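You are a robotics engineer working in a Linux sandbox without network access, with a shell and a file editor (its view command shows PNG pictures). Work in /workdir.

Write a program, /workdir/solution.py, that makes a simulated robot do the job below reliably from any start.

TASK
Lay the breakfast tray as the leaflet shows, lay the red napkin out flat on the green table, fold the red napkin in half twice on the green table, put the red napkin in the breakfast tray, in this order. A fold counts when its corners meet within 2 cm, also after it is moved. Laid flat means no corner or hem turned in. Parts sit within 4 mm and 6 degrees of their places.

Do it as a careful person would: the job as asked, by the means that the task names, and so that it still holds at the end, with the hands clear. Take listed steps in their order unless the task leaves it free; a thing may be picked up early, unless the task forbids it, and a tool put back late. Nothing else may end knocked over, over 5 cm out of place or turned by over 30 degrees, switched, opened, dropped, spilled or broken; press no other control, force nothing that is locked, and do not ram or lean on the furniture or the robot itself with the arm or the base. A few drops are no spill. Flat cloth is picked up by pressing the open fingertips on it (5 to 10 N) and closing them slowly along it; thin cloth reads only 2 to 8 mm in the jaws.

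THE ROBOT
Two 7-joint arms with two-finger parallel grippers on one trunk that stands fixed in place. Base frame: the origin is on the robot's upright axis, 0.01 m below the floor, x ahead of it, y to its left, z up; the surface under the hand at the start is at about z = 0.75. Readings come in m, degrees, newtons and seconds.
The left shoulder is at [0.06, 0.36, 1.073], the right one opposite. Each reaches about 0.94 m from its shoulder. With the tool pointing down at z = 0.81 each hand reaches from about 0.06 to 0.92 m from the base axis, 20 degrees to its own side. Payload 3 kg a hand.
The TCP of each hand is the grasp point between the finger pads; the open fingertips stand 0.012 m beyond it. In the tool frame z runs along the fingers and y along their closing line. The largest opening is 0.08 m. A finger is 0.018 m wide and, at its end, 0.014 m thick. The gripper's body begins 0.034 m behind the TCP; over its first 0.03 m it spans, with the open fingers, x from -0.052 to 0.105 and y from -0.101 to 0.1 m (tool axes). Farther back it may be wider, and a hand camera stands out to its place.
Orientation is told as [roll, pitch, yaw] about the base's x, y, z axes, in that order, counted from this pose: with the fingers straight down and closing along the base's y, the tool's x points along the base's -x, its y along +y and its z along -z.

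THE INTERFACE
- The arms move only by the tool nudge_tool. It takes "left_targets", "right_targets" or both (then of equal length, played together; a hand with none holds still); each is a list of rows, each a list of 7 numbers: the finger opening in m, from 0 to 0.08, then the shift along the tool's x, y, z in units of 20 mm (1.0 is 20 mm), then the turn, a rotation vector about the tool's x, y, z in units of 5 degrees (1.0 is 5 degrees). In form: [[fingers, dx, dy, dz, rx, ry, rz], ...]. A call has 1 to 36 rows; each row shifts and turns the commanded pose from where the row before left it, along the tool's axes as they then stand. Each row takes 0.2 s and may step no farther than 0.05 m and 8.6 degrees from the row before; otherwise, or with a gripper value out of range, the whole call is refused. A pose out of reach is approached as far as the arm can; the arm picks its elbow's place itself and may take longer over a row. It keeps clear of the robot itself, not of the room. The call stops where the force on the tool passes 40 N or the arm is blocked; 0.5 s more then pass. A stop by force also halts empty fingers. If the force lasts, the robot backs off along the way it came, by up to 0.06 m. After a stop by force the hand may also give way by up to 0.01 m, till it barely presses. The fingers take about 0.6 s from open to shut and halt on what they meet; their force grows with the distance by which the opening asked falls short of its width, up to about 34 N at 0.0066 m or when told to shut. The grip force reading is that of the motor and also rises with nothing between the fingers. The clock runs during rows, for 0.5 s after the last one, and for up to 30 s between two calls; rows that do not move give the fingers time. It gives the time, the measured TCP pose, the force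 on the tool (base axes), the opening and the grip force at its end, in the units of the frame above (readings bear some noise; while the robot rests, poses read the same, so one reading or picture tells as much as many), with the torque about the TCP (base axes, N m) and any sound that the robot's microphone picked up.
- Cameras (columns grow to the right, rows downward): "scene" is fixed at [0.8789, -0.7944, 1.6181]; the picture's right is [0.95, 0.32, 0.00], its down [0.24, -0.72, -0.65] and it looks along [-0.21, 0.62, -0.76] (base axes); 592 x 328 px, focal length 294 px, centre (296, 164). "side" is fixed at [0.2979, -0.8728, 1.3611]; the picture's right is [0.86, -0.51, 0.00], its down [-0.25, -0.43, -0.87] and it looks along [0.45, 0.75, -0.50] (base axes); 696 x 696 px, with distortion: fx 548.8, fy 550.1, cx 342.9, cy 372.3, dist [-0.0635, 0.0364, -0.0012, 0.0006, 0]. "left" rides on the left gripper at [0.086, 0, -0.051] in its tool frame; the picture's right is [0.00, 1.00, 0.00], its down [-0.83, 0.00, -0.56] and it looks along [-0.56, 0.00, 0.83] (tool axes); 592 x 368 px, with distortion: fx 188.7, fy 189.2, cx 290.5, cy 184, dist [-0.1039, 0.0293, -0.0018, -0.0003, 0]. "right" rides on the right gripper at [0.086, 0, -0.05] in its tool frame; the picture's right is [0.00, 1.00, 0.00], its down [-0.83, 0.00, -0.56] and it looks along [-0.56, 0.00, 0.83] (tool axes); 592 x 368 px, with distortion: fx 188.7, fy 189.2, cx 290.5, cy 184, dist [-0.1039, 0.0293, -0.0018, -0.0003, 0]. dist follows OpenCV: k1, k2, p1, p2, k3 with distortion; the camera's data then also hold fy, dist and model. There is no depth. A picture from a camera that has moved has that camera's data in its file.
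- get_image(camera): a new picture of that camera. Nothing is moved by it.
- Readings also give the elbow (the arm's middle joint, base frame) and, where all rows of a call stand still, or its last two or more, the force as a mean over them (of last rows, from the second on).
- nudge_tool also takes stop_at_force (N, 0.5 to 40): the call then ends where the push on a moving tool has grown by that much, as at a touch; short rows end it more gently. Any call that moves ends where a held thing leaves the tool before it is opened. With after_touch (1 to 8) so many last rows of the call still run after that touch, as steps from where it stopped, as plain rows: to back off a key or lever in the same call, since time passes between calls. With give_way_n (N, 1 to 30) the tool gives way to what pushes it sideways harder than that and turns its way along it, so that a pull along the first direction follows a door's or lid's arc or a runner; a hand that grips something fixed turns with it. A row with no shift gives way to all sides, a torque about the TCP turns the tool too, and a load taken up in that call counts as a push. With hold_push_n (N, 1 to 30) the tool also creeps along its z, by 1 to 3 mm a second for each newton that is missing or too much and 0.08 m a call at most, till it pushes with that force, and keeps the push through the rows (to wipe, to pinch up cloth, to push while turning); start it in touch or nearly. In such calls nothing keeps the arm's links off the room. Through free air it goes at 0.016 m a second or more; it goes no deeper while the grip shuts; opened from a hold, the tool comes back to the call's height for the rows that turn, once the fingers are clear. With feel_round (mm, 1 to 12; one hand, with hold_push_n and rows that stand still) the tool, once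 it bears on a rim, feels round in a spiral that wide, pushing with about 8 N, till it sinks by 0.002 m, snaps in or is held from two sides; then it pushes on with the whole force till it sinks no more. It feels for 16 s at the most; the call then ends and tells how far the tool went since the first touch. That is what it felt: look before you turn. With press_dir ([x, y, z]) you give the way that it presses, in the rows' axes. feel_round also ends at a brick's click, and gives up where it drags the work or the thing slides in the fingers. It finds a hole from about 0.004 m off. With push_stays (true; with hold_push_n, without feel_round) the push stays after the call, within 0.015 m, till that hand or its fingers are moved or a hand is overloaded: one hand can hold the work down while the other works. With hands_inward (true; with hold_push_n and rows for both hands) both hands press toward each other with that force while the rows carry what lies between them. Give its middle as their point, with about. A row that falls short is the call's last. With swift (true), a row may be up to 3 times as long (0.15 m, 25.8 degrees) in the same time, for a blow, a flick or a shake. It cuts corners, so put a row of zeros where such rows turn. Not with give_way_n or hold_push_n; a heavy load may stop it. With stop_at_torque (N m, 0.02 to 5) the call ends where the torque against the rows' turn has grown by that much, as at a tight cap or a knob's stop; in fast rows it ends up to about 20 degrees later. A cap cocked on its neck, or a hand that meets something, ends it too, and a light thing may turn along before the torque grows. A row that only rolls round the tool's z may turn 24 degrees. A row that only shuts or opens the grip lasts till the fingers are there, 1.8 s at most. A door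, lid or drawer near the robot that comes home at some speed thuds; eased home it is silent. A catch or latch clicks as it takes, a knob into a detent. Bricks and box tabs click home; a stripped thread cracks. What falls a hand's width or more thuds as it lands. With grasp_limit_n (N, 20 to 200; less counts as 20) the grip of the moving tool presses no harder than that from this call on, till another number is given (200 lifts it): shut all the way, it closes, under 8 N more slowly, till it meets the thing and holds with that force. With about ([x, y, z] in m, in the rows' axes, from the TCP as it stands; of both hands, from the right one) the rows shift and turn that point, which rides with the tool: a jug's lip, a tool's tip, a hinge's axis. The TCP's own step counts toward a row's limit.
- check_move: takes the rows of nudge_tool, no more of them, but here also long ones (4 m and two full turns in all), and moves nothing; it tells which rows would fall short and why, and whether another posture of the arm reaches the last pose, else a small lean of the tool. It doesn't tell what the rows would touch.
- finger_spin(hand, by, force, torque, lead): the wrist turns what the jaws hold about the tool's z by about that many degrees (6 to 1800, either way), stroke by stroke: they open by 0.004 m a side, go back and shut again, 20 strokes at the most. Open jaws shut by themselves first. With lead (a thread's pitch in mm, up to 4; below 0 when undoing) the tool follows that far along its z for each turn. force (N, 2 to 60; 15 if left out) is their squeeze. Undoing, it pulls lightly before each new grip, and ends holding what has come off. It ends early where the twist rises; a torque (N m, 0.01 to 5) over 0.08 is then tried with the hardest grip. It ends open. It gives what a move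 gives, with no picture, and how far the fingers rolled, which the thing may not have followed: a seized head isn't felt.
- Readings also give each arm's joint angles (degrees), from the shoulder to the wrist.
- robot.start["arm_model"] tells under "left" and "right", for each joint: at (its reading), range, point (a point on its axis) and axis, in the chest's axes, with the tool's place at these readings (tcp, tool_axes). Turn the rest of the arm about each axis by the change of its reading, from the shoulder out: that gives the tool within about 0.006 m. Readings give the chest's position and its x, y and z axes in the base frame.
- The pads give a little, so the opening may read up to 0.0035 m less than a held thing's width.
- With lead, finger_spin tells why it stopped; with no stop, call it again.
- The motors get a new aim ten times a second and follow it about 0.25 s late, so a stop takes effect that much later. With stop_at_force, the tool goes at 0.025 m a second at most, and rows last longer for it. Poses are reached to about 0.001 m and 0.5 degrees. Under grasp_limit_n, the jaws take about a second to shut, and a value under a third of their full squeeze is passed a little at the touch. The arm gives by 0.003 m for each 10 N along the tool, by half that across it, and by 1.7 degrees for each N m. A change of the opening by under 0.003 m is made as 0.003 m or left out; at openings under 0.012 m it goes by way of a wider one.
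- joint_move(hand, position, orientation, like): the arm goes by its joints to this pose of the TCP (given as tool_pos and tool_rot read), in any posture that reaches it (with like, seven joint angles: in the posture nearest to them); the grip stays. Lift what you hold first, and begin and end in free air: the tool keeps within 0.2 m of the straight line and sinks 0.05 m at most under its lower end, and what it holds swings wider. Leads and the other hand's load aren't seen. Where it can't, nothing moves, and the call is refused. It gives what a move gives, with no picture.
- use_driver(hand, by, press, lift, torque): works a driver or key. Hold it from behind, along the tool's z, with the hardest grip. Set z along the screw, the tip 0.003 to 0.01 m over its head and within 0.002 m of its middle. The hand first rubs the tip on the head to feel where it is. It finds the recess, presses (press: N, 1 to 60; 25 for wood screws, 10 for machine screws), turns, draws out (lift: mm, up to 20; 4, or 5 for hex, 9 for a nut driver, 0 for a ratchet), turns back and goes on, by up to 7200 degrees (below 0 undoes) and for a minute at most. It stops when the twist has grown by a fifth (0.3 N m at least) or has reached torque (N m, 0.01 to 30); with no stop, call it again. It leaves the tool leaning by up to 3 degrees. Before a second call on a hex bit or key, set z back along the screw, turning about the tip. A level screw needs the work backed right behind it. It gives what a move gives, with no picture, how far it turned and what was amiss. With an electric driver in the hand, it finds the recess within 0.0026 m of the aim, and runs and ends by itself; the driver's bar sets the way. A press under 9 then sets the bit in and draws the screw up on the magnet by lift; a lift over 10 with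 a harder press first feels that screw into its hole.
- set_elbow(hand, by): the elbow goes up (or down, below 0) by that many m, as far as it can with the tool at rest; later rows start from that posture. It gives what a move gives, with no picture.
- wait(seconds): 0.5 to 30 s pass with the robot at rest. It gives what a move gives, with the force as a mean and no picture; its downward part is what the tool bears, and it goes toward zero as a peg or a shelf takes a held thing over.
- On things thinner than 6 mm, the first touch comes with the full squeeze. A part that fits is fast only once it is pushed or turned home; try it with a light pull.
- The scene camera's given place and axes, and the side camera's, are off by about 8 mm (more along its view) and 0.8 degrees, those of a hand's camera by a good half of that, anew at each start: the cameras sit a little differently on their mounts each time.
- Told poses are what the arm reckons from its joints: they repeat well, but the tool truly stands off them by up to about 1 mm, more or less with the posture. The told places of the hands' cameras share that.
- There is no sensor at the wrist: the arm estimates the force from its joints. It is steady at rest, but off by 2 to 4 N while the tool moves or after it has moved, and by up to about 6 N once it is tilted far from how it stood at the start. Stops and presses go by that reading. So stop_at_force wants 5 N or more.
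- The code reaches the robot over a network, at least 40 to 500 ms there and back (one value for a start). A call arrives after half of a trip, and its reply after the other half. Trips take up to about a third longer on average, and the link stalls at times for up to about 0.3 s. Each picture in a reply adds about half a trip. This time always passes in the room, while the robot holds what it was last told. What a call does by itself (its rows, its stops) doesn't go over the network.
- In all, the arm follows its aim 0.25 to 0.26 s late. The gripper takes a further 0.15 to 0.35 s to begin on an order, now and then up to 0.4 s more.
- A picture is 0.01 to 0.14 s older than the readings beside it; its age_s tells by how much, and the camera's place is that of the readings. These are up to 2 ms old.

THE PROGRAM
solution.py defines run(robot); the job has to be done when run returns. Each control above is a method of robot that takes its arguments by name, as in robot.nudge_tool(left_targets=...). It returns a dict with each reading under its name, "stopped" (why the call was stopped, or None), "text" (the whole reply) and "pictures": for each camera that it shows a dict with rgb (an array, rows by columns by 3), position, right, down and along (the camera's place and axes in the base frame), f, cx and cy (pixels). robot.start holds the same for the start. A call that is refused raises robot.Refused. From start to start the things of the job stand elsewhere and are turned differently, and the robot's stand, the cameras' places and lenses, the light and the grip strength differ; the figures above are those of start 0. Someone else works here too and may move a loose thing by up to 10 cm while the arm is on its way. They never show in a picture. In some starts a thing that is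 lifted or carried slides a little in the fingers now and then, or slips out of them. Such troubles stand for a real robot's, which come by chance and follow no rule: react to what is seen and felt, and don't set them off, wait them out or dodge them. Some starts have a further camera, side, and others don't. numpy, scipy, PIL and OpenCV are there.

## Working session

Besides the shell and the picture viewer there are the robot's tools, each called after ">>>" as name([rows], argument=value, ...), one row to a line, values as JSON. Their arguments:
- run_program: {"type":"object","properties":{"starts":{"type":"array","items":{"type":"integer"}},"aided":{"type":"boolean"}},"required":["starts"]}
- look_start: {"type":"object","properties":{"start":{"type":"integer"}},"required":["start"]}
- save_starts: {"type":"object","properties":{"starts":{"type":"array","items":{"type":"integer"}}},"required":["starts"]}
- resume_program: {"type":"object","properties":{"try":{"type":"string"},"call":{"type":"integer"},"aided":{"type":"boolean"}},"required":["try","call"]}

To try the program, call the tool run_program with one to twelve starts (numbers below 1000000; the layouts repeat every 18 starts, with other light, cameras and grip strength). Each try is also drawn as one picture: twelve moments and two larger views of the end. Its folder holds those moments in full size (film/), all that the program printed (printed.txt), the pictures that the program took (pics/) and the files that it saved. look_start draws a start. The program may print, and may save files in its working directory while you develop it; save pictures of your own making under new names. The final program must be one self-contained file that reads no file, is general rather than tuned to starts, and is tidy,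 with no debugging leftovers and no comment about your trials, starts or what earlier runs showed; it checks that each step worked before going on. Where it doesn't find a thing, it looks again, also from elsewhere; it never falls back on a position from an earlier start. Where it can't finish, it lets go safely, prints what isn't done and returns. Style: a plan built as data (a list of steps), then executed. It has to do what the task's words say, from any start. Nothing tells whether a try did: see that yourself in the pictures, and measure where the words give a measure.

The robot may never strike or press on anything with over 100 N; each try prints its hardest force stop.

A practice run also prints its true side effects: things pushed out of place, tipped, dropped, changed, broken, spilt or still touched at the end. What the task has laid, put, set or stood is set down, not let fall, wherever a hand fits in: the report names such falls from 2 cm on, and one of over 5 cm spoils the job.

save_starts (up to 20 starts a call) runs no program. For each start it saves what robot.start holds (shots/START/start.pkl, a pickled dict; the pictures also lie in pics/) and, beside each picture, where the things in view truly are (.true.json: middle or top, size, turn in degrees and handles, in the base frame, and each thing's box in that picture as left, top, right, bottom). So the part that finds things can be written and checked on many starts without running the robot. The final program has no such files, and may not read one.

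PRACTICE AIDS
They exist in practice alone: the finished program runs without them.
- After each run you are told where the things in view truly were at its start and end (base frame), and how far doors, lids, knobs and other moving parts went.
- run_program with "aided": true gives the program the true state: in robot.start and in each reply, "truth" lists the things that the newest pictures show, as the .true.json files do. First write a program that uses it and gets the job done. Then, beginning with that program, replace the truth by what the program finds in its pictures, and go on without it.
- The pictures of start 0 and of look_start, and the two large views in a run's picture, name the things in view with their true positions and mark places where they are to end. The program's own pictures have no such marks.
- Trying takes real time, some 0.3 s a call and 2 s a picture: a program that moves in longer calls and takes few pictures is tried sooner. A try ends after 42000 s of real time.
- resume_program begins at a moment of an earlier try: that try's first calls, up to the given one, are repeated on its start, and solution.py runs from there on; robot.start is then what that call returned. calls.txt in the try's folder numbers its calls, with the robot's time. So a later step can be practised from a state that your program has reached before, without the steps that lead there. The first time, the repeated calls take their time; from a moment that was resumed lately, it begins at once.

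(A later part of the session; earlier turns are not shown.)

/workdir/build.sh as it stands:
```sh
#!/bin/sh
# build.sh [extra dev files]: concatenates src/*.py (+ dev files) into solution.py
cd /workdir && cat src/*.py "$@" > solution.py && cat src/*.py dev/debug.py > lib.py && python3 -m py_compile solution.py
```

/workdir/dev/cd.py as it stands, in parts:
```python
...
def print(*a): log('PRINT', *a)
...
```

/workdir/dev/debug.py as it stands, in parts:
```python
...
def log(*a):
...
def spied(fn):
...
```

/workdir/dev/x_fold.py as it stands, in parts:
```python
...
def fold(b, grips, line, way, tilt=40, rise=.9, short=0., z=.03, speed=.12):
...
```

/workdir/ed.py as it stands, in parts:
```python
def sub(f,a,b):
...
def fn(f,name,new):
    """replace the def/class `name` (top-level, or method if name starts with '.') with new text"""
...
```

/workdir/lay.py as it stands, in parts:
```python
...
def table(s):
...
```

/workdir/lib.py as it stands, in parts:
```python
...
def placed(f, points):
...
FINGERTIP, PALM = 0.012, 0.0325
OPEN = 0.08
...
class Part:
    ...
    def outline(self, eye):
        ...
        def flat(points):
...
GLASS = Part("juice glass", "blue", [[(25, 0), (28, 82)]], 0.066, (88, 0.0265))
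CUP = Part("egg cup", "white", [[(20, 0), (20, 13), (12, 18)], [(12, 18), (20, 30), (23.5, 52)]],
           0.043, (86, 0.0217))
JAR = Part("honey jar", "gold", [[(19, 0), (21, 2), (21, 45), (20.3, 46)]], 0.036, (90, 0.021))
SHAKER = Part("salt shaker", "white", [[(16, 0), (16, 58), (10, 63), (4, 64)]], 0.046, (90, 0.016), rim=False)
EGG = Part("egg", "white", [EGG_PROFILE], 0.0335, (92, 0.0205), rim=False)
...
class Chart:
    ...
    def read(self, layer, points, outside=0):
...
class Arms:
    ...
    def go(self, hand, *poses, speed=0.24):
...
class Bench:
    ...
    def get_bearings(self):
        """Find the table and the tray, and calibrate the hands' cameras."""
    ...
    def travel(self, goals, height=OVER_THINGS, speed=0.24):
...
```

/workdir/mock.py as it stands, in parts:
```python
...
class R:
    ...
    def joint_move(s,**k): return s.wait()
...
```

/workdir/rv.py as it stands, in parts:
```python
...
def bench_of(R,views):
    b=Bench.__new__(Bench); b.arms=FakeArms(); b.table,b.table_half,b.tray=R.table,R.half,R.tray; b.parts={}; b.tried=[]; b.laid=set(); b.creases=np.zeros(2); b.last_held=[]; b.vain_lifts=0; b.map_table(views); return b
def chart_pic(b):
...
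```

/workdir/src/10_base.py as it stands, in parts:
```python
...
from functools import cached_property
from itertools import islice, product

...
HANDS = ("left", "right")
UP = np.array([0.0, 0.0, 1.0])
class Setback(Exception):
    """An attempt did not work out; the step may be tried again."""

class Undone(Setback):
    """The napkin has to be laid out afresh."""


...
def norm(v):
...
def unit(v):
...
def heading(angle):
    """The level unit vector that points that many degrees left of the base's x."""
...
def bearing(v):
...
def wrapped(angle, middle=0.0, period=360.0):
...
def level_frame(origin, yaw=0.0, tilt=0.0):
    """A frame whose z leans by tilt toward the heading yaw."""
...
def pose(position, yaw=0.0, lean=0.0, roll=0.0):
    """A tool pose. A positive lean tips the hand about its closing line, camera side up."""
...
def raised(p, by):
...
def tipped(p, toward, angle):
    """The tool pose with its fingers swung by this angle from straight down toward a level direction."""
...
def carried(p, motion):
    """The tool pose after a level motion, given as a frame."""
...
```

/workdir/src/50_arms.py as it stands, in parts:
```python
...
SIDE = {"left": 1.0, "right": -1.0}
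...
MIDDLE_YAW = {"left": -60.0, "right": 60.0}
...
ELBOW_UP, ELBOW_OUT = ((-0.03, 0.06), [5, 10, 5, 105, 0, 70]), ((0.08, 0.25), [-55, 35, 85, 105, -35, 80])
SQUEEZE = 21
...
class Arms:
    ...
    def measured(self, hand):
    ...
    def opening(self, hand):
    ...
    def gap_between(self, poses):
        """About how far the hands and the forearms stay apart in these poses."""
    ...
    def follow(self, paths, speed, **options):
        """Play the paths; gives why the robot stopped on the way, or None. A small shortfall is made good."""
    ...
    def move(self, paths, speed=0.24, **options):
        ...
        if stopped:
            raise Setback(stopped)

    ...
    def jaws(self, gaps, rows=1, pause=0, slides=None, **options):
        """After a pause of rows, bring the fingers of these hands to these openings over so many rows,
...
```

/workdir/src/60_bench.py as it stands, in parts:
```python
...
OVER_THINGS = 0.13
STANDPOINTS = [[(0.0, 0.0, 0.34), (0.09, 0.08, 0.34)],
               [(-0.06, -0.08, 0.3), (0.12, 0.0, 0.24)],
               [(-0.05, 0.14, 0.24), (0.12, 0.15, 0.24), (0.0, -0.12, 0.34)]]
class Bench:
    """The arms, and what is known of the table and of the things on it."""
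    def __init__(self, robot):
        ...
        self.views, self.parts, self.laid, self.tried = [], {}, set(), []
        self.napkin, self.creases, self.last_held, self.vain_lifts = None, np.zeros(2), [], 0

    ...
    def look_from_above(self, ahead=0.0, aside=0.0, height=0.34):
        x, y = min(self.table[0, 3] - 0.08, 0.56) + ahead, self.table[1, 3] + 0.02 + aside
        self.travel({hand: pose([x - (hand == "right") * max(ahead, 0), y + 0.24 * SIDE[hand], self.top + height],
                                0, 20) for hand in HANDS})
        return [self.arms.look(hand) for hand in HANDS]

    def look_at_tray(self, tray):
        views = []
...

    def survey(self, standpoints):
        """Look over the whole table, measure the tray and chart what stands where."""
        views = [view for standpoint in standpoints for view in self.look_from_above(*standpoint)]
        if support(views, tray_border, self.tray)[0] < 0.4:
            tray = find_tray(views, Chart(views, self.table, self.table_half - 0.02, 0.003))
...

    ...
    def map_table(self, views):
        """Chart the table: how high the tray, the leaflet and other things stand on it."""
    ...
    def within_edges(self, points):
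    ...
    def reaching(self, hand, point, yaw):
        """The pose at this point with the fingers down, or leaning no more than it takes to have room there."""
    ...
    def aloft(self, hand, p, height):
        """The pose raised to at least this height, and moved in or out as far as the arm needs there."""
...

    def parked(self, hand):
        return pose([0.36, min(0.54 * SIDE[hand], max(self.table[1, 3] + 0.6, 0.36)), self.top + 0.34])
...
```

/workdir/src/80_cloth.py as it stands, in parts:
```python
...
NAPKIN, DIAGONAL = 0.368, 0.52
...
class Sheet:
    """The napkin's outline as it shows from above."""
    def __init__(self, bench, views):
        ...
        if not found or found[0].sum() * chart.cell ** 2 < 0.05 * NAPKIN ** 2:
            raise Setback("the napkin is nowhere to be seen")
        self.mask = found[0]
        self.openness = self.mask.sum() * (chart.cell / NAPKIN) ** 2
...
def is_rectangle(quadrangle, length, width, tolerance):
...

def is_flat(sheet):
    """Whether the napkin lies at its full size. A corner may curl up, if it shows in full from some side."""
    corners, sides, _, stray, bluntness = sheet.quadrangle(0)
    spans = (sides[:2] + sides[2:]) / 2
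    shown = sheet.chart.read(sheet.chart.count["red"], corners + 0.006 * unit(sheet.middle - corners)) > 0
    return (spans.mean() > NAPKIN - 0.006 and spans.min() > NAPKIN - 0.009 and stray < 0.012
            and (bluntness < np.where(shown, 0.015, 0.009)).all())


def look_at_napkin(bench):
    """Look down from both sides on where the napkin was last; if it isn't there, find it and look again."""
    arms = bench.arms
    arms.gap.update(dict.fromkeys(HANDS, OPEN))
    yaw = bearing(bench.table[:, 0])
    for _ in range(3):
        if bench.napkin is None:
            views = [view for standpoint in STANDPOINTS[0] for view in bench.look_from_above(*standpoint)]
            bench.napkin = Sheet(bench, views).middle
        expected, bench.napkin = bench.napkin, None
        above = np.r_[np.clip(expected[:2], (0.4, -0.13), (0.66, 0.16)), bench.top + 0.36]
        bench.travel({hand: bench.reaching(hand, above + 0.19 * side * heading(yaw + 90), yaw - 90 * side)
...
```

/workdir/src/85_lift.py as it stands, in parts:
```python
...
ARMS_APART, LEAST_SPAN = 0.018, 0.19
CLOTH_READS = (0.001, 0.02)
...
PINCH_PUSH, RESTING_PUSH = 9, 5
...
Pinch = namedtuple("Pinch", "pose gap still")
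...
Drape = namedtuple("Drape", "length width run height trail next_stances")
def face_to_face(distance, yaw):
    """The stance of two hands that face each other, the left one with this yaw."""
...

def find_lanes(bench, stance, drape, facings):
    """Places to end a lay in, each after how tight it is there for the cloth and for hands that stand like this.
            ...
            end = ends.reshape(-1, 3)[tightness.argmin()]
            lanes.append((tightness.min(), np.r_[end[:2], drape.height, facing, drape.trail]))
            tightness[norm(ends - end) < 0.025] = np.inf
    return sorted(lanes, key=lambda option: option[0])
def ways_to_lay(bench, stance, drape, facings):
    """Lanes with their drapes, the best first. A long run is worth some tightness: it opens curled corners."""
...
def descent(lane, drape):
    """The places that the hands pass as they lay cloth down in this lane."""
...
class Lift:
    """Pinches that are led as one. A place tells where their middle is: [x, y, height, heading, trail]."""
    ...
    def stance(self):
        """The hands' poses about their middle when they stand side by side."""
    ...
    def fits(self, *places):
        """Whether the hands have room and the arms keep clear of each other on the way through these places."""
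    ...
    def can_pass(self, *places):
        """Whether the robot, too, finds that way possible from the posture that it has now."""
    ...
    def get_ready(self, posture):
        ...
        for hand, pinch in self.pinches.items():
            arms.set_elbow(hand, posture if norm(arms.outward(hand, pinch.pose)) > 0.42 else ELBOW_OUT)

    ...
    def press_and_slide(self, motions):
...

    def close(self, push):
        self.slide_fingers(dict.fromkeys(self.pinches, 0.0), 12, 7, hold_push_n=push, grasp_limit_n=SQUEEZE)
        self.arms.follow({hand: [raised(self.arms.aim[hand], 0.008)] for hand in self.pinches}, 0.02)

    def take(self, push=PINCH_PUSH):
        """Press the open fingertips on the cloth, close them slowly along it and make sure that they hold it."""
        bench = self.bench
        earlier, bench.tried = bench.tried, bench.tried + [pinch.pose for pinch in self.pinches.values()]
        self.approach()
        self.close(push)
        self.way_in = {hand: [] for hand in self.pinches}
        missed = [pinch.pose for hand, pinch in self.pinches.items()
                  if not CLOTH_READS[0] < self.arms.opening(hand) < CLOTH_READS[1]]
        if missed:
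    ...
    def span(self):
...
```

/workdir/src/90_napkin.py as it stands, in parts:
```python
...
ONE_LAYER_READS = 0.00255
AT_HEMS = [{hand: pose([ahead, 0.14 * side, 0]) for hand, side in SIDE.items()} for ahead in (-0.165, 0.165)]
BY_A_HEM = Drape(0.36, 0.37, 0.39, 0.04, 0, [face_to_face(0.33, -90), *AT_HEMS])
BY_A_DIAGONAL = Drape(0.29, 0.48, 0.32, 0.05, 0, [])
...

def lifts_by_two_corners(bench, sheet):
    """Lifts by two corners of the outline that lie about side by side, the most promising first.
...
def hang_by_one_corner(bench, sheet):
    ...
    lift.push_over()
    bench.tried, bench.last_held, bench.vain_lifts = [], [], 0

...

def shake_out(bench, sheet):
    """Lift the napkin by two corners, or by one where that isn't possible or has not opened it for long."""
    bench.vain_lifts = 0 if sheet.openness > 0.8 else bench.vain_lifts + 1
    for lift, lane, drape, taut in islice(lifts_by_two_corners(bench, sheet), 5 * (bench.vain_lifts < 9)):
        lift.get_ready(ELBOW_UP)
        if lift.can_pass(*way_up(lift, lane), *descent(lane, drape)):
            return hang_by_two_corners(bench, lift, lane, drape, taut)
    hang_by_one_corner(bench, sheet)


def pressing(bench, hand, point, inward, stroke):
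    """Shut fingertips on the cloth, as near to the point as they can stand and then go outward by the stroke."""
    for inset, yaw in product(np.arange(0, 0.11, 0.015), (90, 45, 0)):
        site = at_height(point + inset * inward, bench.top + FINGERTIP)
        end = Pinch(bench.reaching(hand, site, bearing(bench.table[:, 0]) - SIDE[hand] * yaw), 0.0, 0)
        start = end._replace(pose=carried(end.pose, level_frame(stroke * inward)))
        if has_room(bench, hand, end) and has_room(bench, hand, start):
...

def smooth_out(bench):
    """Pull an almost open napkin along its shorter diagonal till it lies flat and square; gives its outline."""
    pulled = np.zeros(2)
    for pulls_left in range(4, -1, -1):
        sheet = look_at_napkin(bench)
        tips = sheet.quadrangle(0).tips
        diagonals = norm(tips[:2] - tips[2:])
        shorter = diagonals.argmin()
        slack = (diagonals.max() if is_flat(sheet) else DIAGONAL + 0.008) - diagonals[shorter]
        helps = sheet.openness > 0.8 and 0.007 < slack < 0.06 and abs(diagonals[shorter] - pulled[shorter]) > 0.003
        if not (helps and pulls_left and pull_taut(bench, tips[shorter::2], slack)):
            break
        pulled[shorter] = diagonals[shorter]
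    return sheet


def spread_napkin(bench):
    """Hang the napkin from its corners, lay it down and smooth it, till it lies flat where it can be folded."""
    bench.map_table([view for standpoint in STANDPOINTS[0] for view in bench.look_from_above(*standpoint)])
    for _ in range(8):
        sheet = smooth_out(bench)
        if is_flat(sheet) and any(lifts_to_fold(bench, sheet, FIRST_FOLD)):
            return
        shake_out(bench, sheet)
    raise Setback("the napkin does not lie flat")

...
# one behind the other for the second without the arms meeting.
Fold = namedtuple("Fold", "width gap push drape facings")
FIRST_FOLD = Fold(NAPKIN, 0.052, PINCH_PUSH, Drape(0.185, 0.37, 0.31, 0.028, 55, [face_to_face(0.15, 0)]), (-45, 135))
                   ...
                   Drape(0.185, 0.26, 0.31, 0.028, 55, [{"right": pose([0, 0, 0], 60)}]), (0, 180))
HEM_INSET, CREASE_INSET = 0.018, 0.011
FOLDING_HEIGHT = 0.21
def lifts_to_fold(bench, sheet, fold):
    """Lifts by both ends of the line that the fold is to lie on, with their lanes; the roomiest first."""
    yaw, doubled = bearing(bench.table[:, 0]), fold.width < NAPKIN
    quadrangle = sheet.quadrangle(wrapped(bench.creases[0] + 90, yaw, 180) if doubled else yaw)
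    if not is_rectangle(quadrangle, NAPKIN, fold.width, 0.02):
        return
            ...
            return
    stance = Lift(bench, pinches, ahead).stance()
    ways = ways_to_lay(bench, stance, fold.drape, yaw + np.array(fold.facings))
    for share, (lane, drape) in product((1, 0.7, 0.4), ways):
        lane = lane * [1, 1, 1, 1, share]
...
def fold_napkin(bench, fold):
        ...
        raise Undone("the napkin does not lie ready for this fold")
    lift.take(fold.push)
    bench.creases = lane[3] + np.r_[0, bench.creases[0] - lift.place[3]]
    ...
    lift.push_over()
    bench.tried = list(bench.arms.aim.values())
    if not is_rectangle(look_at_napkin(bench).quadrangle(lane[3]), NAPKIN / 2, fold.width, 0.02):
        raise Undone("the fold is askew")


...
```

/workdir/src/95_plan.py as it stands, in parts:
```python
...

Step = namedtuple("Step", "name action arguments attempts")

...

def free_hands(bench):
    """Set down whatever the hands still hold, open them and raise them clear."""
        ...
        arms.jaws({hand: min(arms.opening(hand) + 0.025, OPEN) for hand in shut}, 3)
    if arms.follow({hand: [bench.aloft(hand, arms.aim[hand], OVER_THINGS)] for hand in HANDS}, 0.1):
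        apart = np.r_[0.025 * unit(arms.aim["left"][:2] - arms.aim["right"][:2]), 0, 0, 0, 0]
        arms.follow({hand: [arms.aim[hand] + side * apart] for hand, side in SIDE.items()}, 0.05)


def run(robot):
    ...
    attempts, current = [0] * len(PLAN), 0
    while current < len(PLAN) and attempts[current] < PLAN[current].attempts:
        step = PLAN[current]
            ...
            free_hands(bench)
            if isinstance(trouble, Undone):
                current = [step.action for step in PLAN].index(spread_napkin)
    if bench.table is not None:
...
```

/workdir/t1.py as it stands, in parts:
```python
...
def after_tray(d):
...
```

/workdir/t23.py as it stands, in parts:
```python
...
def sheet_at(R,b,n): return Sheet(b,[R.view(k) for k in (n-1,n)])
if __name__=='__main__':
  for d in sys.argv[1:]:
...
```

```bash
cd /workdir && cat > /tmp/e.py <<'EOF'
from ed import *
B,A,BE,C,L,N,P=['src/'+f for f in ('10_base.py','50_arms.py','60_bench.py','80_cloth.py','85_lift.py','90_napkin.py','95_plan.py')]
sub(B,'''class Undone(Setback):''','''class Blocked(Setback):
    """An arm did not get where it was sent."""


class Undone(Setback):''')
sub(B,'import islice, product','import combinations, islice, product')
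fn(A,'.set_elbow','''
    def elbow_outward(self, hand):
        outward = SIDE[hand] * heading(bearing(self.outward(hand, self.aim[hand])) + 90)
        return (self.state[hand + "_elbow"] - self.shoulder[hand]) @ outward

    def set_elbow(self, hand, posture):
        """Undo the drift of the elbow, so that the forearms keep apart; the tool ends where it is."""
        (least, most), joints = posture
        if not least < self.elbow_outward(hand) < most:
            self.swing(hand, self.aim[hand], joints)

    def swing(self, hand, p, joints):
        """Go to the pose by the joints, into a posture like this one, if the robot can."""
        with suppress(self.robot.Refused):
            self.state = self.robot.joint_move(hand=hand, position=p[:3].tolist(), orientation=p[3:].tolist(),
                                               like=joints + [self.state[hand + "_joint angles"][6]])
            self.aim[hand] = self.measured(hand)

    def raise_elbows(self):
        """With the tools at rest, raise an elbow that has sunk toward the other arm."""
        for hand in HANDS:
            if self.elbow_outward(hand) < -0.08:
                with suppress(self.robot.Refused):
                    self.state = self.robot.set_elbow(hand=hand, by=0.2)
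                    self.aim[hand] = self.measured(hand)
''')
sub(A,'raise Setback(stopped)','raise Blocked(stopped)')
sub(BE,'''self.table[1, 3] + 0.02 + aside
''','''self.table[1, 3] + 0.02 + aside
        self.arms.raise_elbows()
''')
sub(BE,'''    def look_at_tray(self, tray):''','''    def look_around(self, standpoints):
        return [view for standpoint in standpoints for view in self.look_from_above(*standpoint)]

    def look_at_tray(self, tray):''')
sub(BE,'''        views = [view for standpoint in standpoints for view in self.look_from_above(*standpoint)]
''','''        views = self.look_around(standpoints)
''')
sub(BE,'self.last_held, self.vain_lifts = None, np.zeros(2), [], 0','self.last_held, self.outcomes = None, np.zeros(2), [], []')
sub(BE,'''    def parked(self, hand):''','''    def untangle(self):
        """Bring the hands apart and up, and the arms into a plain posture. A wrist bent backward rises only outstretched."""
        arms = self.arms
        arms.raise_elbows()
        apart = np.r_[0.025 * unit(arms.aim["left"][:2] - arms.aim["right"][:2]), 0, 0, 0, 0]
        arms.follow({hand: [arms.aim[hand] + side * apart] for hand, side in SIDE.items()}, 0.05)
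        for hand in HANDS:
            up = self.aloft(hand, pose(arms.aim[hand][:3], arms.aim[hand][5]), 0.34)
            if arms.state[hand + "_joint angles"][5] < 0:
                up = tipped(up, arms.outward(hand, up), 55)
            arms.follow({hand: [up]}, 0.1)
            if arms.aim[hand][2] > self.top + 0.3:
                arms.swing(hand, self.reaching(hand, up[:3], MIDDLE_YAW[hand]), ELBOW_UP[1])

    def parked(self, hand):''')
fn(C,'is_flat','''
def is_flat(sheet):
    """Whether the napkin lies at its full size, with straight hems and no more than a slight curl in a corner."""
    _, sides, _, stray, bluntness = sheet.quadrangle(0)
    spans = (sides[:2] + sides[2:]) / 2
    return spans.mean() > NAPKIN - 0.006 and spans.min() > NAPKIN - 0.009 and stray < 0.012 and bluntness.max() < 0.0135


def find_napkin(bench):
    for standpoints in STANDPOINTS:
        views = bench.look_around(standpoints)
        with suppress(Setback):
            return Sheet(bench, views).middle
    raise Setback("the napkin is nowhere to be seen")
''')
sub(C,'''            raise Setback("the napkin is nowhere to be seen")
        self.mask''','''            raise Setback("the napkin is not in view")
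        self.mask''')
sub(C,'''        if bench.napkin is None:
            views = [view for standpoint in STANDPOINTS[0] for view in bench.look_from_above(*standpoint)]
            bench.napkin = Sheet(bench, views).middle
        expected, bench.napkin = bench.napkin, None
''','''        expected = find_napkin(bench) if bench.napkin is None else bench.napkin
        bench.napkin = None
        arms.raise_elbows()
''')
fn(L,'.close','''
    def close(self, push):
        """Shut the pressing fingers gently; where they stall on a blunt ridge, squeeze it flat."""
        arms, shut = self.arms, dict.fromkeys(self.pinches, 0.0)
        self.slide_fingers(shut, 12, 7, hold_push_n=push, grasp_limit_n=SQUEEZE)
        stalled = {hand: 0.0 for hand in self.pinches if arms.opening(hand) > 0.008}
        for squeeze in (200, SQUEEZE) if stalled else ():
            arms.jaws(stalled, 1, 5, grasp_limit_n=squeeze)
        arms.follow({hand: [raised(arms.aim[hand], 0.008)] for hand in self.pinches}, 0.02)
''')
sub(L,'def take(self, push=PINCH_PUSH):','def take(self, push=PINCH_PUSH, reads=CLOTH_READS):')
sub(L,'if not CLOTH_READS[0] < self.arms.opening(hand) < CLOTH_READS[1]]','if not reads[0] < self.arms.opening(hand) < reads[1]]')
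sub(L,'''            lanes.append((tightness.min(), np.r_[end[:2], drape.height, facing, drape.trail]))
''','''            lane = np.r_[end[:2], drape.height, facing, drape.trail]
            middle = level_frame(end - (drape.length / 2 - 0.015) * heading(facing)) @ forward
            gaps = [bench.arms.gap_between({hand: carried(p, middle) for hand, p in poses.items()})
                    for poses in (stance, *drape.next_stances) if len(poses) == 2]
            lanes.append((tightness.min() + np.exp((ARMS_APART - np.array(gaps)) / 0.01).sum(), lane))
''')
fn(N,'lifts_by_two_corners','''
def promise(bench, pair):
    """How well a lift by these two corners should go, given what has been tried."""
    return hem_likeness(*pair) - 0.06 * sum(count_near(corner.point, bench.tried + bench.last_held) for corner in pair)


def lanes_for_hems(bench):
    """The best lanes for laying the napkin by a hem, away from the robot and toward it."""
    facings = bearing(bench.table[:, 0]) + np.arange(-30, 21, 10)
    return [find_lanes(bench, side_by_side(0), BY_A_HEM, facings + way)[0][1] for way in (0, 180)]


def turn_on_table(bench, sheet, turn):
    """Press on the napkin with both hands and turn it, on the way to where it has most room; tells if they could."""
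    shift = np.mean(lanes_for_hems(bench), axis=0)[:2] - sheet.middle[:2]
    for share, askew in product((1, 0.7), (0, -15, 15)):
        presses = {}
        for hand, side in SIDE.items():
            outward = side * heading(90 - share * turn / 2 + askew)
            for distance in np.arange(0.06, 0.15, 0.01):
                press = Pinch(pose(sheet.middle + distance * outward + FINGERTIP * UP, bearing(-outward)), 0.02, 0)
                if sheet.chart.read(sheet.depth, press.pose[:3]) > 0.028 and has_room(bench, hand, press):
                    presses[hand] = press
        if len(presses) < 2:
            continue
        hands = Lift(bench, presses, 0)
        start = hands.place
        goal = start + [*np.clip(shift, -0.06, 0.06), 0, share * turn, 0]
        if hands.fits(start, goal):
            hands.get_ready(ELBOW_OUT)
            if hands.can_pass(start, goal):
                motions = [level_frame(place[:3], place[3]) @ level_frame(-start[:3])
                           for place in np.linspace(start, goal, 8)[1:]]
                hands.press_and_slide(dict.fromkeys(HANDS, motions))
                for poses in bench.tried, bench.last_held:
                    poses[:] = [carried(p, motions[-1]) for p in poses]
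                return True
    return False


def bring_hem_round(bench, sheet):
    """Turn the napkin till its most promising hem can be lifted; gives its outline.

    The far hem is laid with the longest run, so a near one goes there, too, once it has been laid in vain.
    """
    def turn_for(pair):
        across = np.cross(pair[0].point - pair[1].point, UP)
        turn = -bearing(across * np.sign(across @ (pair[0].point - sheet.middle)))
        in_vain = sheet.openness > ALMOST_OPEN and all(count_near(corner.point, bench.last_held) for corner in pair)
        return np.clip(turn, -80, 80) if 50 < abs(turn) <= (180 if in_vain else 130) else 0

    for _ in range(2):
        best = max(combinations(sheet.corners, 2), default=None,
                   key=lambda pair: promise(bench, pair) - 0.04 * bool(turn_for(pair)))
        if not (best and hem_likeness(*best) > 0.55 and turn_for(best) and turn_on_table(bench, sheet, turn_for(best))):
            break
        sheet = look_at_napkin(bench)
    return sheet


def lifts_by_two_corners(bench, sheet, turn_over):
    """Lifts by two corners of the outline that lie about side by side, the most promising first.

    The held hem leads, unless the napkin is to be turned over. A mere bundle is not laid close to the near edge.
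    """
    pairs = [(a, b) for a, b in product(sheet.corners, repeat=2)
             if norm(a.point - b.point) > 0.2 and abs(bearing(a.point - b.point) - 90) < 60]
    away, toward = lanes_for_hems(bench)
    for left, right in sorted(pairs, key=lambda pair: -promise(bench, pair))[:8]:
        ahead = bearing(left.point - right.point) - 90
        behind_hem = (sheet.middle - left.point) @ heading(ahead)
        taut = hem_likeness(left, right) > 0.6 and abs(norm(left.point - right.point) - NAPKIN) < 0.018
        is_near = behind_hem > (0.02 if bench.within_edges(toward[:3]) > 0.12 else 0.08)
        lane = toward if is_near != turn_over else away
        turn = wrapped(lane[3], 0, 180) - ahead
        options = product(corner_pinches(bench, sheet, "left", left, right.point - left.point, turn)[:12],
                          corner_pinches(bench, sheet, "right", right, left.point - right.point, turn)[:12])
        lifts = (Lift(bench, {"left": a, "right": b}, lane[3] - turn)
                 for (_, a), (_, b) in sorted(options, key=lambda pair: pair[0][0] + pair[1][0]))
        for lift in islice((lift for lift in lifts if lift.span() > LEAST_SPAN and lift.fits(lift.place)), 2):
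            length = NAPKIN + FINGERTIP - abs((lift.place[:3] - left.point) @ heading(ahead))
            drape = BY_A_HEM._replace(length=length, run=length)
            if lift.fits(*way_up(lift, lane), *descent(lane, drape)):
                yield lift, lane, drape, taut
''')
sub(N,'''AT_HEMS = [{hand: pose([ahead, 0.14 * side, 0]) for hand, side in SIDE.items()} for ahead in (-0.165, 0.165)]
BY_A_HEM = Drape(0.36, 0.37, 0.39, 0.04, 0, [face_to_face(0.33, -90), *AT_HEMS])''','''ALMOST_OPEN = 0.85
BY_A_HEM = Drape(0.36, 0.37, 0.39, 0.04, 0, [face_to_face(0.33, -90), side_by_side(-0.165), side_by_side(0.165)])''')
sub(L,'''def find_lanes(''','''def side_by_side(ahead):
    """The stance of two hands that hold a hem."""
    return {hand: pose([ahead, 0.14 * side, 0]) for hand, side in SIDE.items()}


def find_lanes(''')
sub(N,'bench.tried, bench.last_held, bench.vain_lifts = [], [], 0','bench.tried, bench.last_held, bench.outcomes = [], [], []')
fn(N,'shake_out','''
def shake_out(bench, sheet):
    """Lift the napkin by two corners, or by one where that isn't possible or has not opened it for long.

    If it has often come out almost flat, it is turned over: a corner that curls under then curls up.
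    """
    bench.outcomes.append(sheet.openness > ALMOST_OPEN)
    if len(bench.outcomes) < 10 or any(bench.outcomes[-10:]):
        sheet = bring_hem_round(bench, sheet)
        turn_over = bench.outcomes[-1] and sum(bench.outcomes) % 6 == 5
        for lift, lane, drape, taut in islice(lifts_by_two_corners(bench, sheet, turn_over), 5):
            lift.get_ready(ELBOW_UP)
            if lift.can_pass(*way_up(lift, lane), *descent(lane, drape)):
                return hang_by_two_corners(bench, lift, lane, drape, taut)
    hang_by_one_corner(bench, sheet)
''')
fn(N,'smooth_out','''
def smooth_out(bench):
    """Pull an almost open napkin along its shorter diagonal till it lies flat and square; gives its outline."""
    pulled = np.zeros(2)
    for pulls_left in range(4, -1, -1):
        sheet = look_at_napkin(bench)
        corners, _, tips, stray, bluntness = sheet.quadrangle(0)
        ends = corners if stray < 0.012 else tips
        diagonals = norm(ends[:2] - ends[2:])
        shorter = diagonals.argmin()
        slack = (diagonals.max() if is_flat(sheet) else DIAGONAL + 0.008) - diagonals[shorter]
        helps = (sheet.openness > ALMOST_OPEN and bluntness.max() < 0.02 and 0.007 < slack < 0.06
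                 and abs(diagonals[shorter] - pulled[shorter]) > 0.003)
        if not (helps and pulls_left and pull_taut(bench, ends[shorter::2], slack)):
            break
        pulled[shorter] = diagonals[shorter]
    return sheet
''')
sub(N,'''bench.map_table([view for standpoint in STANDPOINTS[0] for view in bench.look_from_above(*standpoint)])''','bench.map_table(bench.look_around(STANDPOINTS[0]))')
sub(N,'''FIRST_FOLD)):
            return
''','''FIRST_FOLD)):
            bench.outcomes = []
            return
''')
s=open(N).read(); a=s.index('Fold = namedtuple'); b=s.index('HEM_INSET, CREASE')
s=s[:a]+'''Fold = namedtuple("Fold", "width gap reads drape facings")
FIRST_FOLD = Fold(NAPKIN, 0.052, CLOTH_READS, Drape(0.185, 0.37, 0.31, 0.028, 55, [face_to_face(0.15, 0)]),
                  (-48, -56, -64, 116, 124, 132))
SECOND_FOLD = Fold(NAPKIN / 2, OPEN, (ONE_LAYER_READS, 0.008),
                   Drape(0.185, 0.26, 0.31, 0.028, 55, [{"right": pose([0, 0, 0], 60)}]), (0, 180))
'''+s[b:]; open(N,'w').write(s)
sub(N,'''    stance = Lift(bench, pinches, ahead).stance()
    ways = ways_to_lay(bench, stance, fold.drape, yaw + np.array(fold.facings))
''','''    ways = ways_to_lay(bench, Lift(bench, pinches, ahead).stance(), fold.drape, yaw + np.array(fold.facings))
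    if quadrangle.bluntness.max() > 0.008:
        curled_side = 0 if quadrangle.bluntness.argmax() in (0, 3) else 180
        ways.sort(key=lambda way: abs(wrapped(way[0][3] - yaw - curled_side)) > 90)
''')
sub(N,'''with their lanes; the roomiest first."""''','''with their lanes; the roomiest first.

    The half with a curled corner goes in front, so that it ends underneath.
    """''')
sub(N,'lift.take(fold.push)','lift.take(reads=fold.reads)')
sub(N,'''    bench.tried = list(bench.arms.aim.values())
    if not is_rectangle(look_at_napkin(bench).quadrangle(lane[3]), NAPKIN / 2, fold.width, 0.02):
        raise Undone("the fold is askew")
''','''    bench.tried, bench.last_held = [], list(bench.arms.aim.values()) * 2


def check_fold(bench, fold):
    """Where corners do not meet, one layer stands out, and the outline is larger than half of what it was."""
    _, sides, _, stray, _ = look_at_napkin(bench).quadrangle(bench.creases[0])
    excess = (sides - [NAPKIN / 2, fold.width] * 2) / np.sqrt([1, 2 * fold.width / NAPKIN] * 2)
    if abs(excess).max() > 0.009 or stray > 0.013:
        raise Undone("the fold is askew")


def straighten(bench):
    """Pull the once folded napkin out to its length, if a pinch has left a ridge in it."""
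    ends = look_at_napkin(bench).quadrangle(bench.creases[0]).corners.reshape(2, 2, 3).mean(axis=1)
    slack = NAPKIN + 0.008 - norm(ends[0] - ends[1])
    if slack > 0.1 or slack > 0.016 and not pull_taut(bench, ends, slack):
        raise Undone("the folded napkin is rumpled")
''')
s=open(P).read(); a=s.index('Step = namedtuple'); b=s.index('def free_hands')
s=s[:a]+'''# After a setback, the work goes on so many steps back.
Step = namedtuple("Step", "name action arguments attempts back", defaults=[0])

PLAN = [
    Step("find the table and the tray", Bench.get_bearings, (), 3),
    Step("stand the juice glass in the tray", lay_part, (GLASS, 0), 10),
    Step("stand the egg cup in the tray", lay_part, (CUP, 1), 10),
    Step("stand the honey jar in the tray", lay_part, (JAR, 2), 10),
    Step("stand the salt shaker in the tray", lay_part, (SHAKER, 3), 10),
    Step("set the egg in its cup", lay_part, (EGG, CUP), 10),
    Step("chart the cleared table", Bench.survey, (STANDPOINTS[0],), 3),
    Step("lay the napkin out flat", spread_napkin, (), 100),
    Step("fold the napkin in half", fold_napkin, (FIRST_FOLD,), 30, back=1),
    Step("check the first fold", check_fold, (FIRST_FOLD,), 30),
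    Step("straighten the folded napkin", straighten, (), 50),
    Step("fold the napkin in half again", fold_napkin, (SECOND_FOLD,), 40, back=1),
    Step("check the second fold", check_fold, (SECOND_FOLD,), 30),
    Step("put the napkin in the tray", put_napkin_in_tray, (), 20),
]
PATIENCE = 14000


'''+s[b:]; open(P,'w').write(s)
sub(P,'''    if arms.follow({hand: [bench.aloft(hand, arms.aim[hand], OVER_THINGS)] for hand in HANDS}, 0.1):
        apart = np.r_[0.025 * unit(arms.aim["left"][:2] - arms.aim["right"][:2]), 0, 0, 0, 0]
        arms.follow({hand: [arms.aim[hand] + side * apart] for hand, side in SIDE.items()}, 0.05)
''','''    arms.follow({hand: [bench.aloft(hand, arms.aim[hand], OVER_THINGS)] for hand in HANDS}, 0.1)
''')
sub(P,'''PLAN[current].attempts:''','''PLAN[current].attempts and bench.arms.state["time_s"] < PATIENCE:''')
sub(P,'''            if isinstance(trouble, Undone):
''','''            if isinstance(trouble, Blocked) and bench.heights is not None:
                bench.untangle()
            current -= step.back
            if isinstance(trouble, Undone):
''')
sub('rv.py','b.vain_lifts=0','b.outcomes=[]')
EOF
python3 /tmp/e.py 2>&1 || PYTHONPATH=. python3 /tmp/e.py; grep -n "look_from_above\|vain_lifts" src/*.py | cut -c1-150; ./build.sh && python3 t1.py 051_start28 073_start37 074_start{36,43,46,48,49,50,51,53} 051_start{0,1,3,6,20,27,31,32,34}
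```

```text
src/60_bench.py:31:        views = self.look_from_above()
src/60_bench.py:43:    def look_from_above(self, ahead=0.0, aside=0.0, height=0.34):
src/60_bench.py:51:        return [view for standpoint in standpoints for view in self.look_from_above(*standpoint)]
28 [ 0.56 -0.34] -2 [-16  28]@180 11.1 [15 27]@0 15.3 yy | F1 r0.27 t55[-9 35]@116 0.8 | F2 t55[16 31]@0 0.4 1111111 2s
37 [ 0.66 -0.17] 11 [-23  11]@200 1.4 [ 7 24]@20 1.3 yy | F1 r0.32 t55[-12  32]@116 0.2 | F2 t55[-1 17]@0 0.1 1111111 2s
36 [0.77 0.03] 1 [-30   2]@180 3.6 [2 3]@0 2.9 yy | F1 r0.21 t55[-16  11]@132 0.8 | F2 t55[-9  2]@0 0.1 1111111 2s
43 [ 0.66 -0.13] 2 [-23  24]@160 1.9 [6 9]@-10 2.9 yy | F1 r0.32 t55[-14  31]@124 0.2 | F2 t55[-5 14]@0 0.0 1111111 2s
46 [ 0.57 -0.14] -2 [-21  28]@150 3.4 [ 9 10]@-30 2.8 yy | F1 r0.32 t55[-15  30]@132 0.6 | F2 t55[-4 13]@0 0.1 1111111 2s
48 [ 0.62 -0.04] 4 [-19  27]@150 1.3 [10  8]@-30 1.3 yy | F1 r0.32 t55[-3  2]@-56 0.2 | F2 t55[-6  7]@0 0.1 1111111 2s
49 [0.72 0.07] 4 [-27   9]@170 1.9 [6 3]@-10 1.7 yy | F1 r0.27 t55[-16  15]@132 0.8 | F2 t55[-8  1]@0 0.1 1111111 2s
50 [ 0.78 -0.07] 2 [-30   7]@180 2.4 [2 7]@0 1.8 yy | F1 r0.21 t55[-16  21]@132 1.1 | F2 t55[-9 10]@0 0.0 1011111 3s
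51 [ 0.77 -0.1 ] -6 [-31   7]@180 5.1 [1 7]@0 4.2 yy | F1 r0.21 t55[-17  24]@132 1.2 | F2 t55[-7  6]@0 0.0 1111111 2s
53 [0.76 0.07] 8 [-29   8]@170 7.7 [1 2]@0 7.2 yy | F1 r0.27 t55[-17  14]@132 1.6 | F2 t55[-10   2]@0 0.1 1010111 4s
0 [0.76 0.03] 1 [-30   2]@180 3.5 [3 3]@0 2.9 yy | F1 r0.21 t55[-15  11]@132 0.8 | F2 t55[-8  2]@0 0.1 1111111 2s
1 [ 0.66 -0.17] 12 [-23  11]@200 1.3 [ 7 24]@20 1.3 yy | F1 r0.32 t55[-12  32]@116 0.2 | F2 t55[-1 17]@0 0.1 1111111 2s
3 [ 0.6  -0.07] 3 [-19  26]@150 1.1 [11  9]@-30 1.0 yy | F1 r0.32 t55[-2  3]@-56 0.1 | F2 t55[-4  8]@0 0.1 1111111 2s
6 [ 0.71 -0.14] -10 [-30  13]@180 1.1 [ 4 13]@0 0.8 yy | F1 r0.27 t55[-17  31]@132 1.0 | F2 t55[-7 11]@0 0.0 1111111 2s
20 [ 0.64 -0.01] 10 [-18  27]@150 1.7 [9 6]@-30 1.5 yy | F1 r0.32 t55[-4  2]@-64 0.2 | F2 t55[-7  6]@0 0.1 1111111 2s
27 [ 0.65 -0.06] 4 [-20  27]@150 0.5 [9 3]@-20 0.8 yy | F1 r0.32 t55[-12  25]@124 0.2 | F2 t55[-4  8]@0 0.0 1111111 2s
31 [0.72 0.07] 4 [-28  12]@170 4.7 [5 7]@-10 3.8 yy | F1 r0.21 t55[-14  16]@124 0.7 | F2 t55[-5  4]@0 0.1 1111111 2s
32 [ 0.78 -0.07] 2 [-30   7]@180 2.4 [2 7]@0 1.8 yy | F1 r0.21 t55[-16  21]@132 1.1 | F2 t55[-9 10]@0 0.0 1011111 3s
34 [ 0.61 -0.27] -5 [-21  15]@200 2.1 [10 26]@20 1.0 yy | F1 r0.27 t55[-13  31]@124 0.2 | F2 t55[ 1 18]@0 0.1 1111111 2s
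```

```bash
cd /workdir && sed 's/^if __name__/import lib; FIRST_FOLD=FIRST_FOLD._replace(facings=(-48,-56,-64,116,124,132,48,56,64,-116,-124,-132))\nif __name__/' t1.py > /tmp/t1b.py && PYTHONPATH=. python3 /tmp/t1b.py 051_start28 074_start{36,49,50,51,53} 051_start{6,31,34}; cat > t27.py <<'EOF'
"""t27.py RUN_startN..: what bring_hem_round would do in each planning state"""
from t23 import *
import lib
class Stop(Exception): pass
def look(b): raise Stop
lib.look_at_napkin=look
_t=lib.turn_on_table; CALL=[]
def tt(b,s,t): r=_t(b,s,t); CALL.append((round(t),r)); return r
lib.turn_on_table=tt
for d in sys.argv[1:]:
    R,b=after_tray(d); out=[]
    for n,o,op in states(d):
        try: s=sheet_at(R,b,n)
        except Exception: continue
        o=placed(b.table,o/1e3); CALL[:]=[]
        try: bring_hem_round(b,s)
        except Stop: pass
        P=sorted(combinations(s.corners,2),key=lambda p:-hem_likeness(*p))[:1]; tag=''
        for a,c in P:
            i,j=[int(norm(o-x.point).argmin()) for x in (a,c)]; tag=f'{hem_likeness(a,c):.2f}'[1:]+('T' if (i-j)%2==1 and max(norm(o[i]-a.point),norm(o[j]-c.point))<.025 else 'f')
        out.append(f'{op*100:.0f}:{tag}'+''.join(f'({t}{"" if r else " NO"})' for t,r in CALL))
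    print(d[9:],*out,flush=True)
EOF
python3 t27.py 074_start{36,43,48,49,50,51,53} 051_start{28,34}
```

```text
36 22:.26f 23:.30f 24:.31f 58:.67T 56:.52T 25:.29f 30:.38f 44:.57T(80) 41:.53T 41:.61T 23:.54f 22:.64f 82:.81f(-80) 44:.40T 44:.40T 47:.56f(-80) 40:.61f 41:.62T 49:.43T 44:.66T 46:.58T 77:.69f 76:.77f(80) 43:.66f 45:.57f 75:.65f 75:.67f
43 31:.26f 22:.15f 48:.46f 53:.59f(66) 39:.57f 73:.51f 74:.90T 96:.92T 95:.89T 96:.83T 93:.87T 93:.80T 93:.90T 97:.92T 97:.91T
48 24:.16f 29:.47f 39:.43f 49:.76f 59:.72T 88:.75T(-66) 80:.73T(-77) 84:.89T(-51) 83:.70T 78:.69f 77:.75f(80) 76:.75f 92:.80T 90:.76f 97:.85T(-63) 94:.77f 84:.83f 85:.75T(80) 78:.67T(80)
49 29:.26f 31:.49f 69:.88T(80) 99:.88T 98:.86T 93:.90T(80) 98:.89T(80) 35:.55f 45:.58T(64) 46:.60T(65) 46:.58T 46:.56T(62) 47:.54T 61:.80T(80) 60:.69T(80) 53:.64T(74) 32:.38f 45:.57T
50 29:.20f 48:.52f 75:.90T(-76) 72:.88T(-76) 69:.57T 80:.86T(-78) 80:.78T(-80) 78:.84T(-80) 78:.86T(-80) 81:.91T 72:.81T 97:.83T(-80) 33:.53f 63:.57f 87:.79T
51 26:.21f 28:.45f 28:.49T 32:.45f 68:.69T(80) 81:.80f 81:.82T(80) 78:.86T(80) 78:.90T(80) 75:.88T(80) 83:.84T(80) 69:.74f(80) 74:.87T(80) 73:.78T(80) 76:.88T(80) 73:.72f(-76) 31:.42f 39:.50T 73:.64T(-69) 75:.83T(-77)
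53 29:.22f 37:.44f 50:.68T 48:.40f 43:.46f 47:.55f 46:.60T 89:.92T 96:.82T 95:.82T 92:.85T 83:.85T(80) 79:.91T(78) 90:.85T 83:.76T(80) 83:.75T(80) 88:.81T 95:.81T(80) 91:.61f 94:.79T 98:.87T
28 18:.26f 18:.27f 32:.28f 54:.77T 85:.71T(80) 86:.86T(80) 85:.87f 90:.83T 80:.74T 78:.74f 77:.57f(-80) 81:.88T 93:.88T(-80) 96:.89T 51:.78f 48:.85f 46:.60f 43:.74f 48:.86T 41:.48f 67:.71f 87:.87T(-80) 89:.86T
34 31:.41f 41:.55T 77:.81f 88:.87f 87:.88f 87:.80f 77:.80f 85:.94T(80) 70:.63T(80) 63:.66T(80) 85:.83T 82:.65T 87:.86T(80) 87:.88T(80) 87:.84T(80) 76:.64T 88:.80T(80) 87:.85T(80) 78:.83T(80) 84:.76f 80:.65T 81:.66T(80) 82:.78T(80) 83:.87T(80) 77:.67T(80) 75:.85T(80) 83:.78T 94:.84T 97:.87T(80) 98:.86TTraceback (most recent call last):
  File "/tmp/t1b.py", line 1, in <module>
    from rv import *
  File "/workdir/rv.py", line 2, in <module>
    import pickle,glob,os,numpy as np,cv2
ModuleNotFoundError: No module named 'cv2'
```

```bash
cd /workdir && cp /tmp/t1b.py t1b.py && python3 t1b.py 051_start28 074_start{36,49,50,51,53} 051_start{6,31,34}; cat > dev/e13.py <<'EOF'
def js(b): return [(np.round(b.arms.measured(h), 2).tolist(), np.round(b.arms.state[h + '_joint angles']).tolist(), round(b.arms.elbow_outward(h), 2)) for h in HANDS]
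def run(robot):
    b = Bench(robot); b.get_bearings(); a = b.arms
    b.travel({h: b.parked(h) for h in HANDS})
    a.go('left', pose([.514, .296, .95], -136))
    a.state = robot.joint_move(hand='left', position=[.514, .296, .835], orientation=[7, 0, -136], like=[12, 30, -9, 114, -160, -33, 33]); a.aim['left'] = a.measured('left'); log('J', js(b))
    b.untangle(); log('J', js(b))
    b.look_from_above()
    for h in HANDS: a.swing(h, a.aim[h], [70, 35, -85, 105, 35, 80])
    log('J', js(b)); a.raise_elbows(); log('J', js(b))
run = spied(run)
EOF
./build.sh dev/debug.py dev/cd.py dev/e13.py
```

```text
28 [ 0.56 -0.34] -2 [-16  28]@180 11.1 [15 27]@0 15.3 yy | F1 r0.27 t55[-9 35]@116 0.8 | F2 t55[16 31]@0 0.4 1111111 2s
36 [0.77 0.03] 1 [-30   2]@180 3.6 [2 3]@0 2.9 yy | F1 r0.21 t55[-16  11]@132 0.8 | F2 t55[-9  2]@0 0.1 1111111 2s
49 [0.72 0.07] 4 [-27   9]@170 1.9 [6 3]@-10 1.7 yy | F1 r0.27 t55[-16  15]@132 0.8 | F2 t55[-8  1]@0 0.1 1111111 2s
50 [ 0.78 -0.07] 2 [-30   7]@180 2.4 [2 7]@0 1.8 yy | F1 r0.21 t55[-16  21]@132 1.1 | F2 t55[-9 10]@0 0.0 1011111 3s
51 [ 0.77 -0.1 ] -6 [-31   7]@180 5.1 [1 7]@0 4.2 yy | F1 r0.21 t55[-17  24]@132 1.2 | F2 t55[-7  6]@0 0.0 1111111 2s
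53 [0.76 0.07] 8 [-29   8]@170 7.7 [1 2]@0 7.2 yy | F1 r0.27 t55[-17  14]@132 1.6 | F2 t55[-10   2]@0 0.1 1010111 4s
6 [ 0.71 -0.14] -10 [-30  13]@180 1.1 [ 4 13]@0 0.8 yy | F1 r0.27 t55[-17  31]@132 1.0 | F2 t55[-7 11]@0 0.0 1111111 2s
31 [0.72 0.07] 4 [-28  12]@170 4.7 [5 7]@-10 3.8 yy | F1 r0.21 t55[-14  16]@124 0.7 | F2 t55[-5  4]@0 0.1 1111111 2s
34 [ 0.61 -0.27] -5 [-21  15]@200 2.1 [10 26]@20 1.0 yy | F1 r0.27 t55[-13  31]@124 0.2 | F2 t55[ 1 18]@0 0.1 1111111 2s
```

>>> run_program(starts=[46], aided=true)

```text
start 46: the program ran to its end; ended at 46 s after 26 calls; force stops 0; side effects: none; picture: runs/091_start46/film.png
truly, at the start (base frame, m): blue juice glass middle [0.653, 0.185, 0.779], turned -46.0 degrees; white egg cup middle [0.465, 0.212, 0.764], turned 55.0 degrees; small honey jar middle [0.385, 0.039, 0.761], turned -172.0 degrees; salt shaker middle [0.368, 0.197, 0.77], turned -148.0 degrees; white egg middle [0.635, 0.03, 0.758], turned 80.0 degrees; red napkin middle [0.472, -0.13, 0.76], its own corners [[0.403, -0.066, 0.739], [0.387, -0.182, 0.742], [0.461, -0.231, 0.75], [0.555, -0.048, 0.739]], 27% lying open; green table top [0.563, -0.142, 0.738], turned -91.0 degrees; breakfast tray top [0.371, -0.462, 0.744], turned -91.0 degrees; breakfast tray leaflet middle [0.754, -0.312, 0.871], turned -90.0 degrees; breakfast tray middle [0.405, -0.463, 0.747], turned -91.0 degrees; egg rest middle [0.323, 0.274, 0.745], turned -91.0 degrees
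truly, at the end (base frame, m): blue juice glass middle [0.653, 0.185, 0.779], turned -46.0 degrees; white egg cup middle [0.465, 0.212, 0.764], turned 55.0 degrees; small honey jar middle [0.385, 0.039, 0.761], turned -172.0 degrees; salt shaker middle [0.368, 0.197, 0.77], turned -148.0 degrees; white egg middle [0.635, 0.03, 0.758], turned 80.0 degrees; red napkin middle [0.472, -0.13, 0.76], its own corners [[0.403, -0.066, 0.739], [0.387, -0.182, 0.742], [0.461, -0.231, 0.75], [0.555, -0.048, 0.739]], 27% lying open; green table top [0.563, -0.142, 0.738], turned -91.0 degrees; breakfast tray top [0.371, -0.462, 0.744], turned -91.0 degrees; breakfast tray middle [0.405, -0.463, 0.747], turned -91.0 degrees; breakfast tray leaflet middle [0.754, -0.312, 0.871], turned -90.0 degrees; egg rest middle [0.323, 0.274, 0.745], turned -91.0 degrees
```

```bash
cd /workdir && cut -c1-300 runs/091_start46/log.txt | tail -20
```

```text
[16 26s] J [([0.51, 0.3, 0.83, 7.1, -0.2, -135.9], [13.0, 30.0, -11.0, 114.0, -160.0, -33.0, 31.0], np.float64(-0.0)), ([0.36, -0.54, 1.08, 0.0, -0.1, 0.0], [-22.0, -37.0, -8.0, 152.0, -5.0, 64.0, -26.0], np.float64(0.03))]
[21 38s] J [([0.52, 0.32, 1.08, 0.0, 0.0, -60.1], [40.0, -18.0, -33.0, 134.0, -11.0, 62.0, -46.0], np.float64(0.06)), ([0.36, -0.56, 1.08, -0.1, -0.1, 60.0], [-3.0, -39.0, -29.0, 150.0, -19.0, 67.0, -78.0], np.float64(0.11))]
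[25 45s] J [([0.49, 0.12, 1.08, 0.1, 20.1, 0.2], [70.0, 1.0, -44.0, 114.0, 10.0, 83.0, 24.0], np.float64(0.0)), ([0.48, -0.36, 1.08, -0.2, 20.2, -0.2], [0.0, -9.0, -1.0, 125.0, -0.0, 84.0, -0.0], np.float64(0.0))]
[25 45s] J [([0.49, 0.12, 1.08, 0.1, 20.1, 0.2], [70.0, 1.0, -44.0, 114.0, 10.0, 83.0, 24.0], np.float64(0.0)), ([0.48, -0.36, 1.08, -0.2, 20.2, -0.2], [0.0, -9.0, -1.0, 125.0, -0.0, 84.0, -0.0], np.float64(0.0))]
[25 45s] END real 28
```

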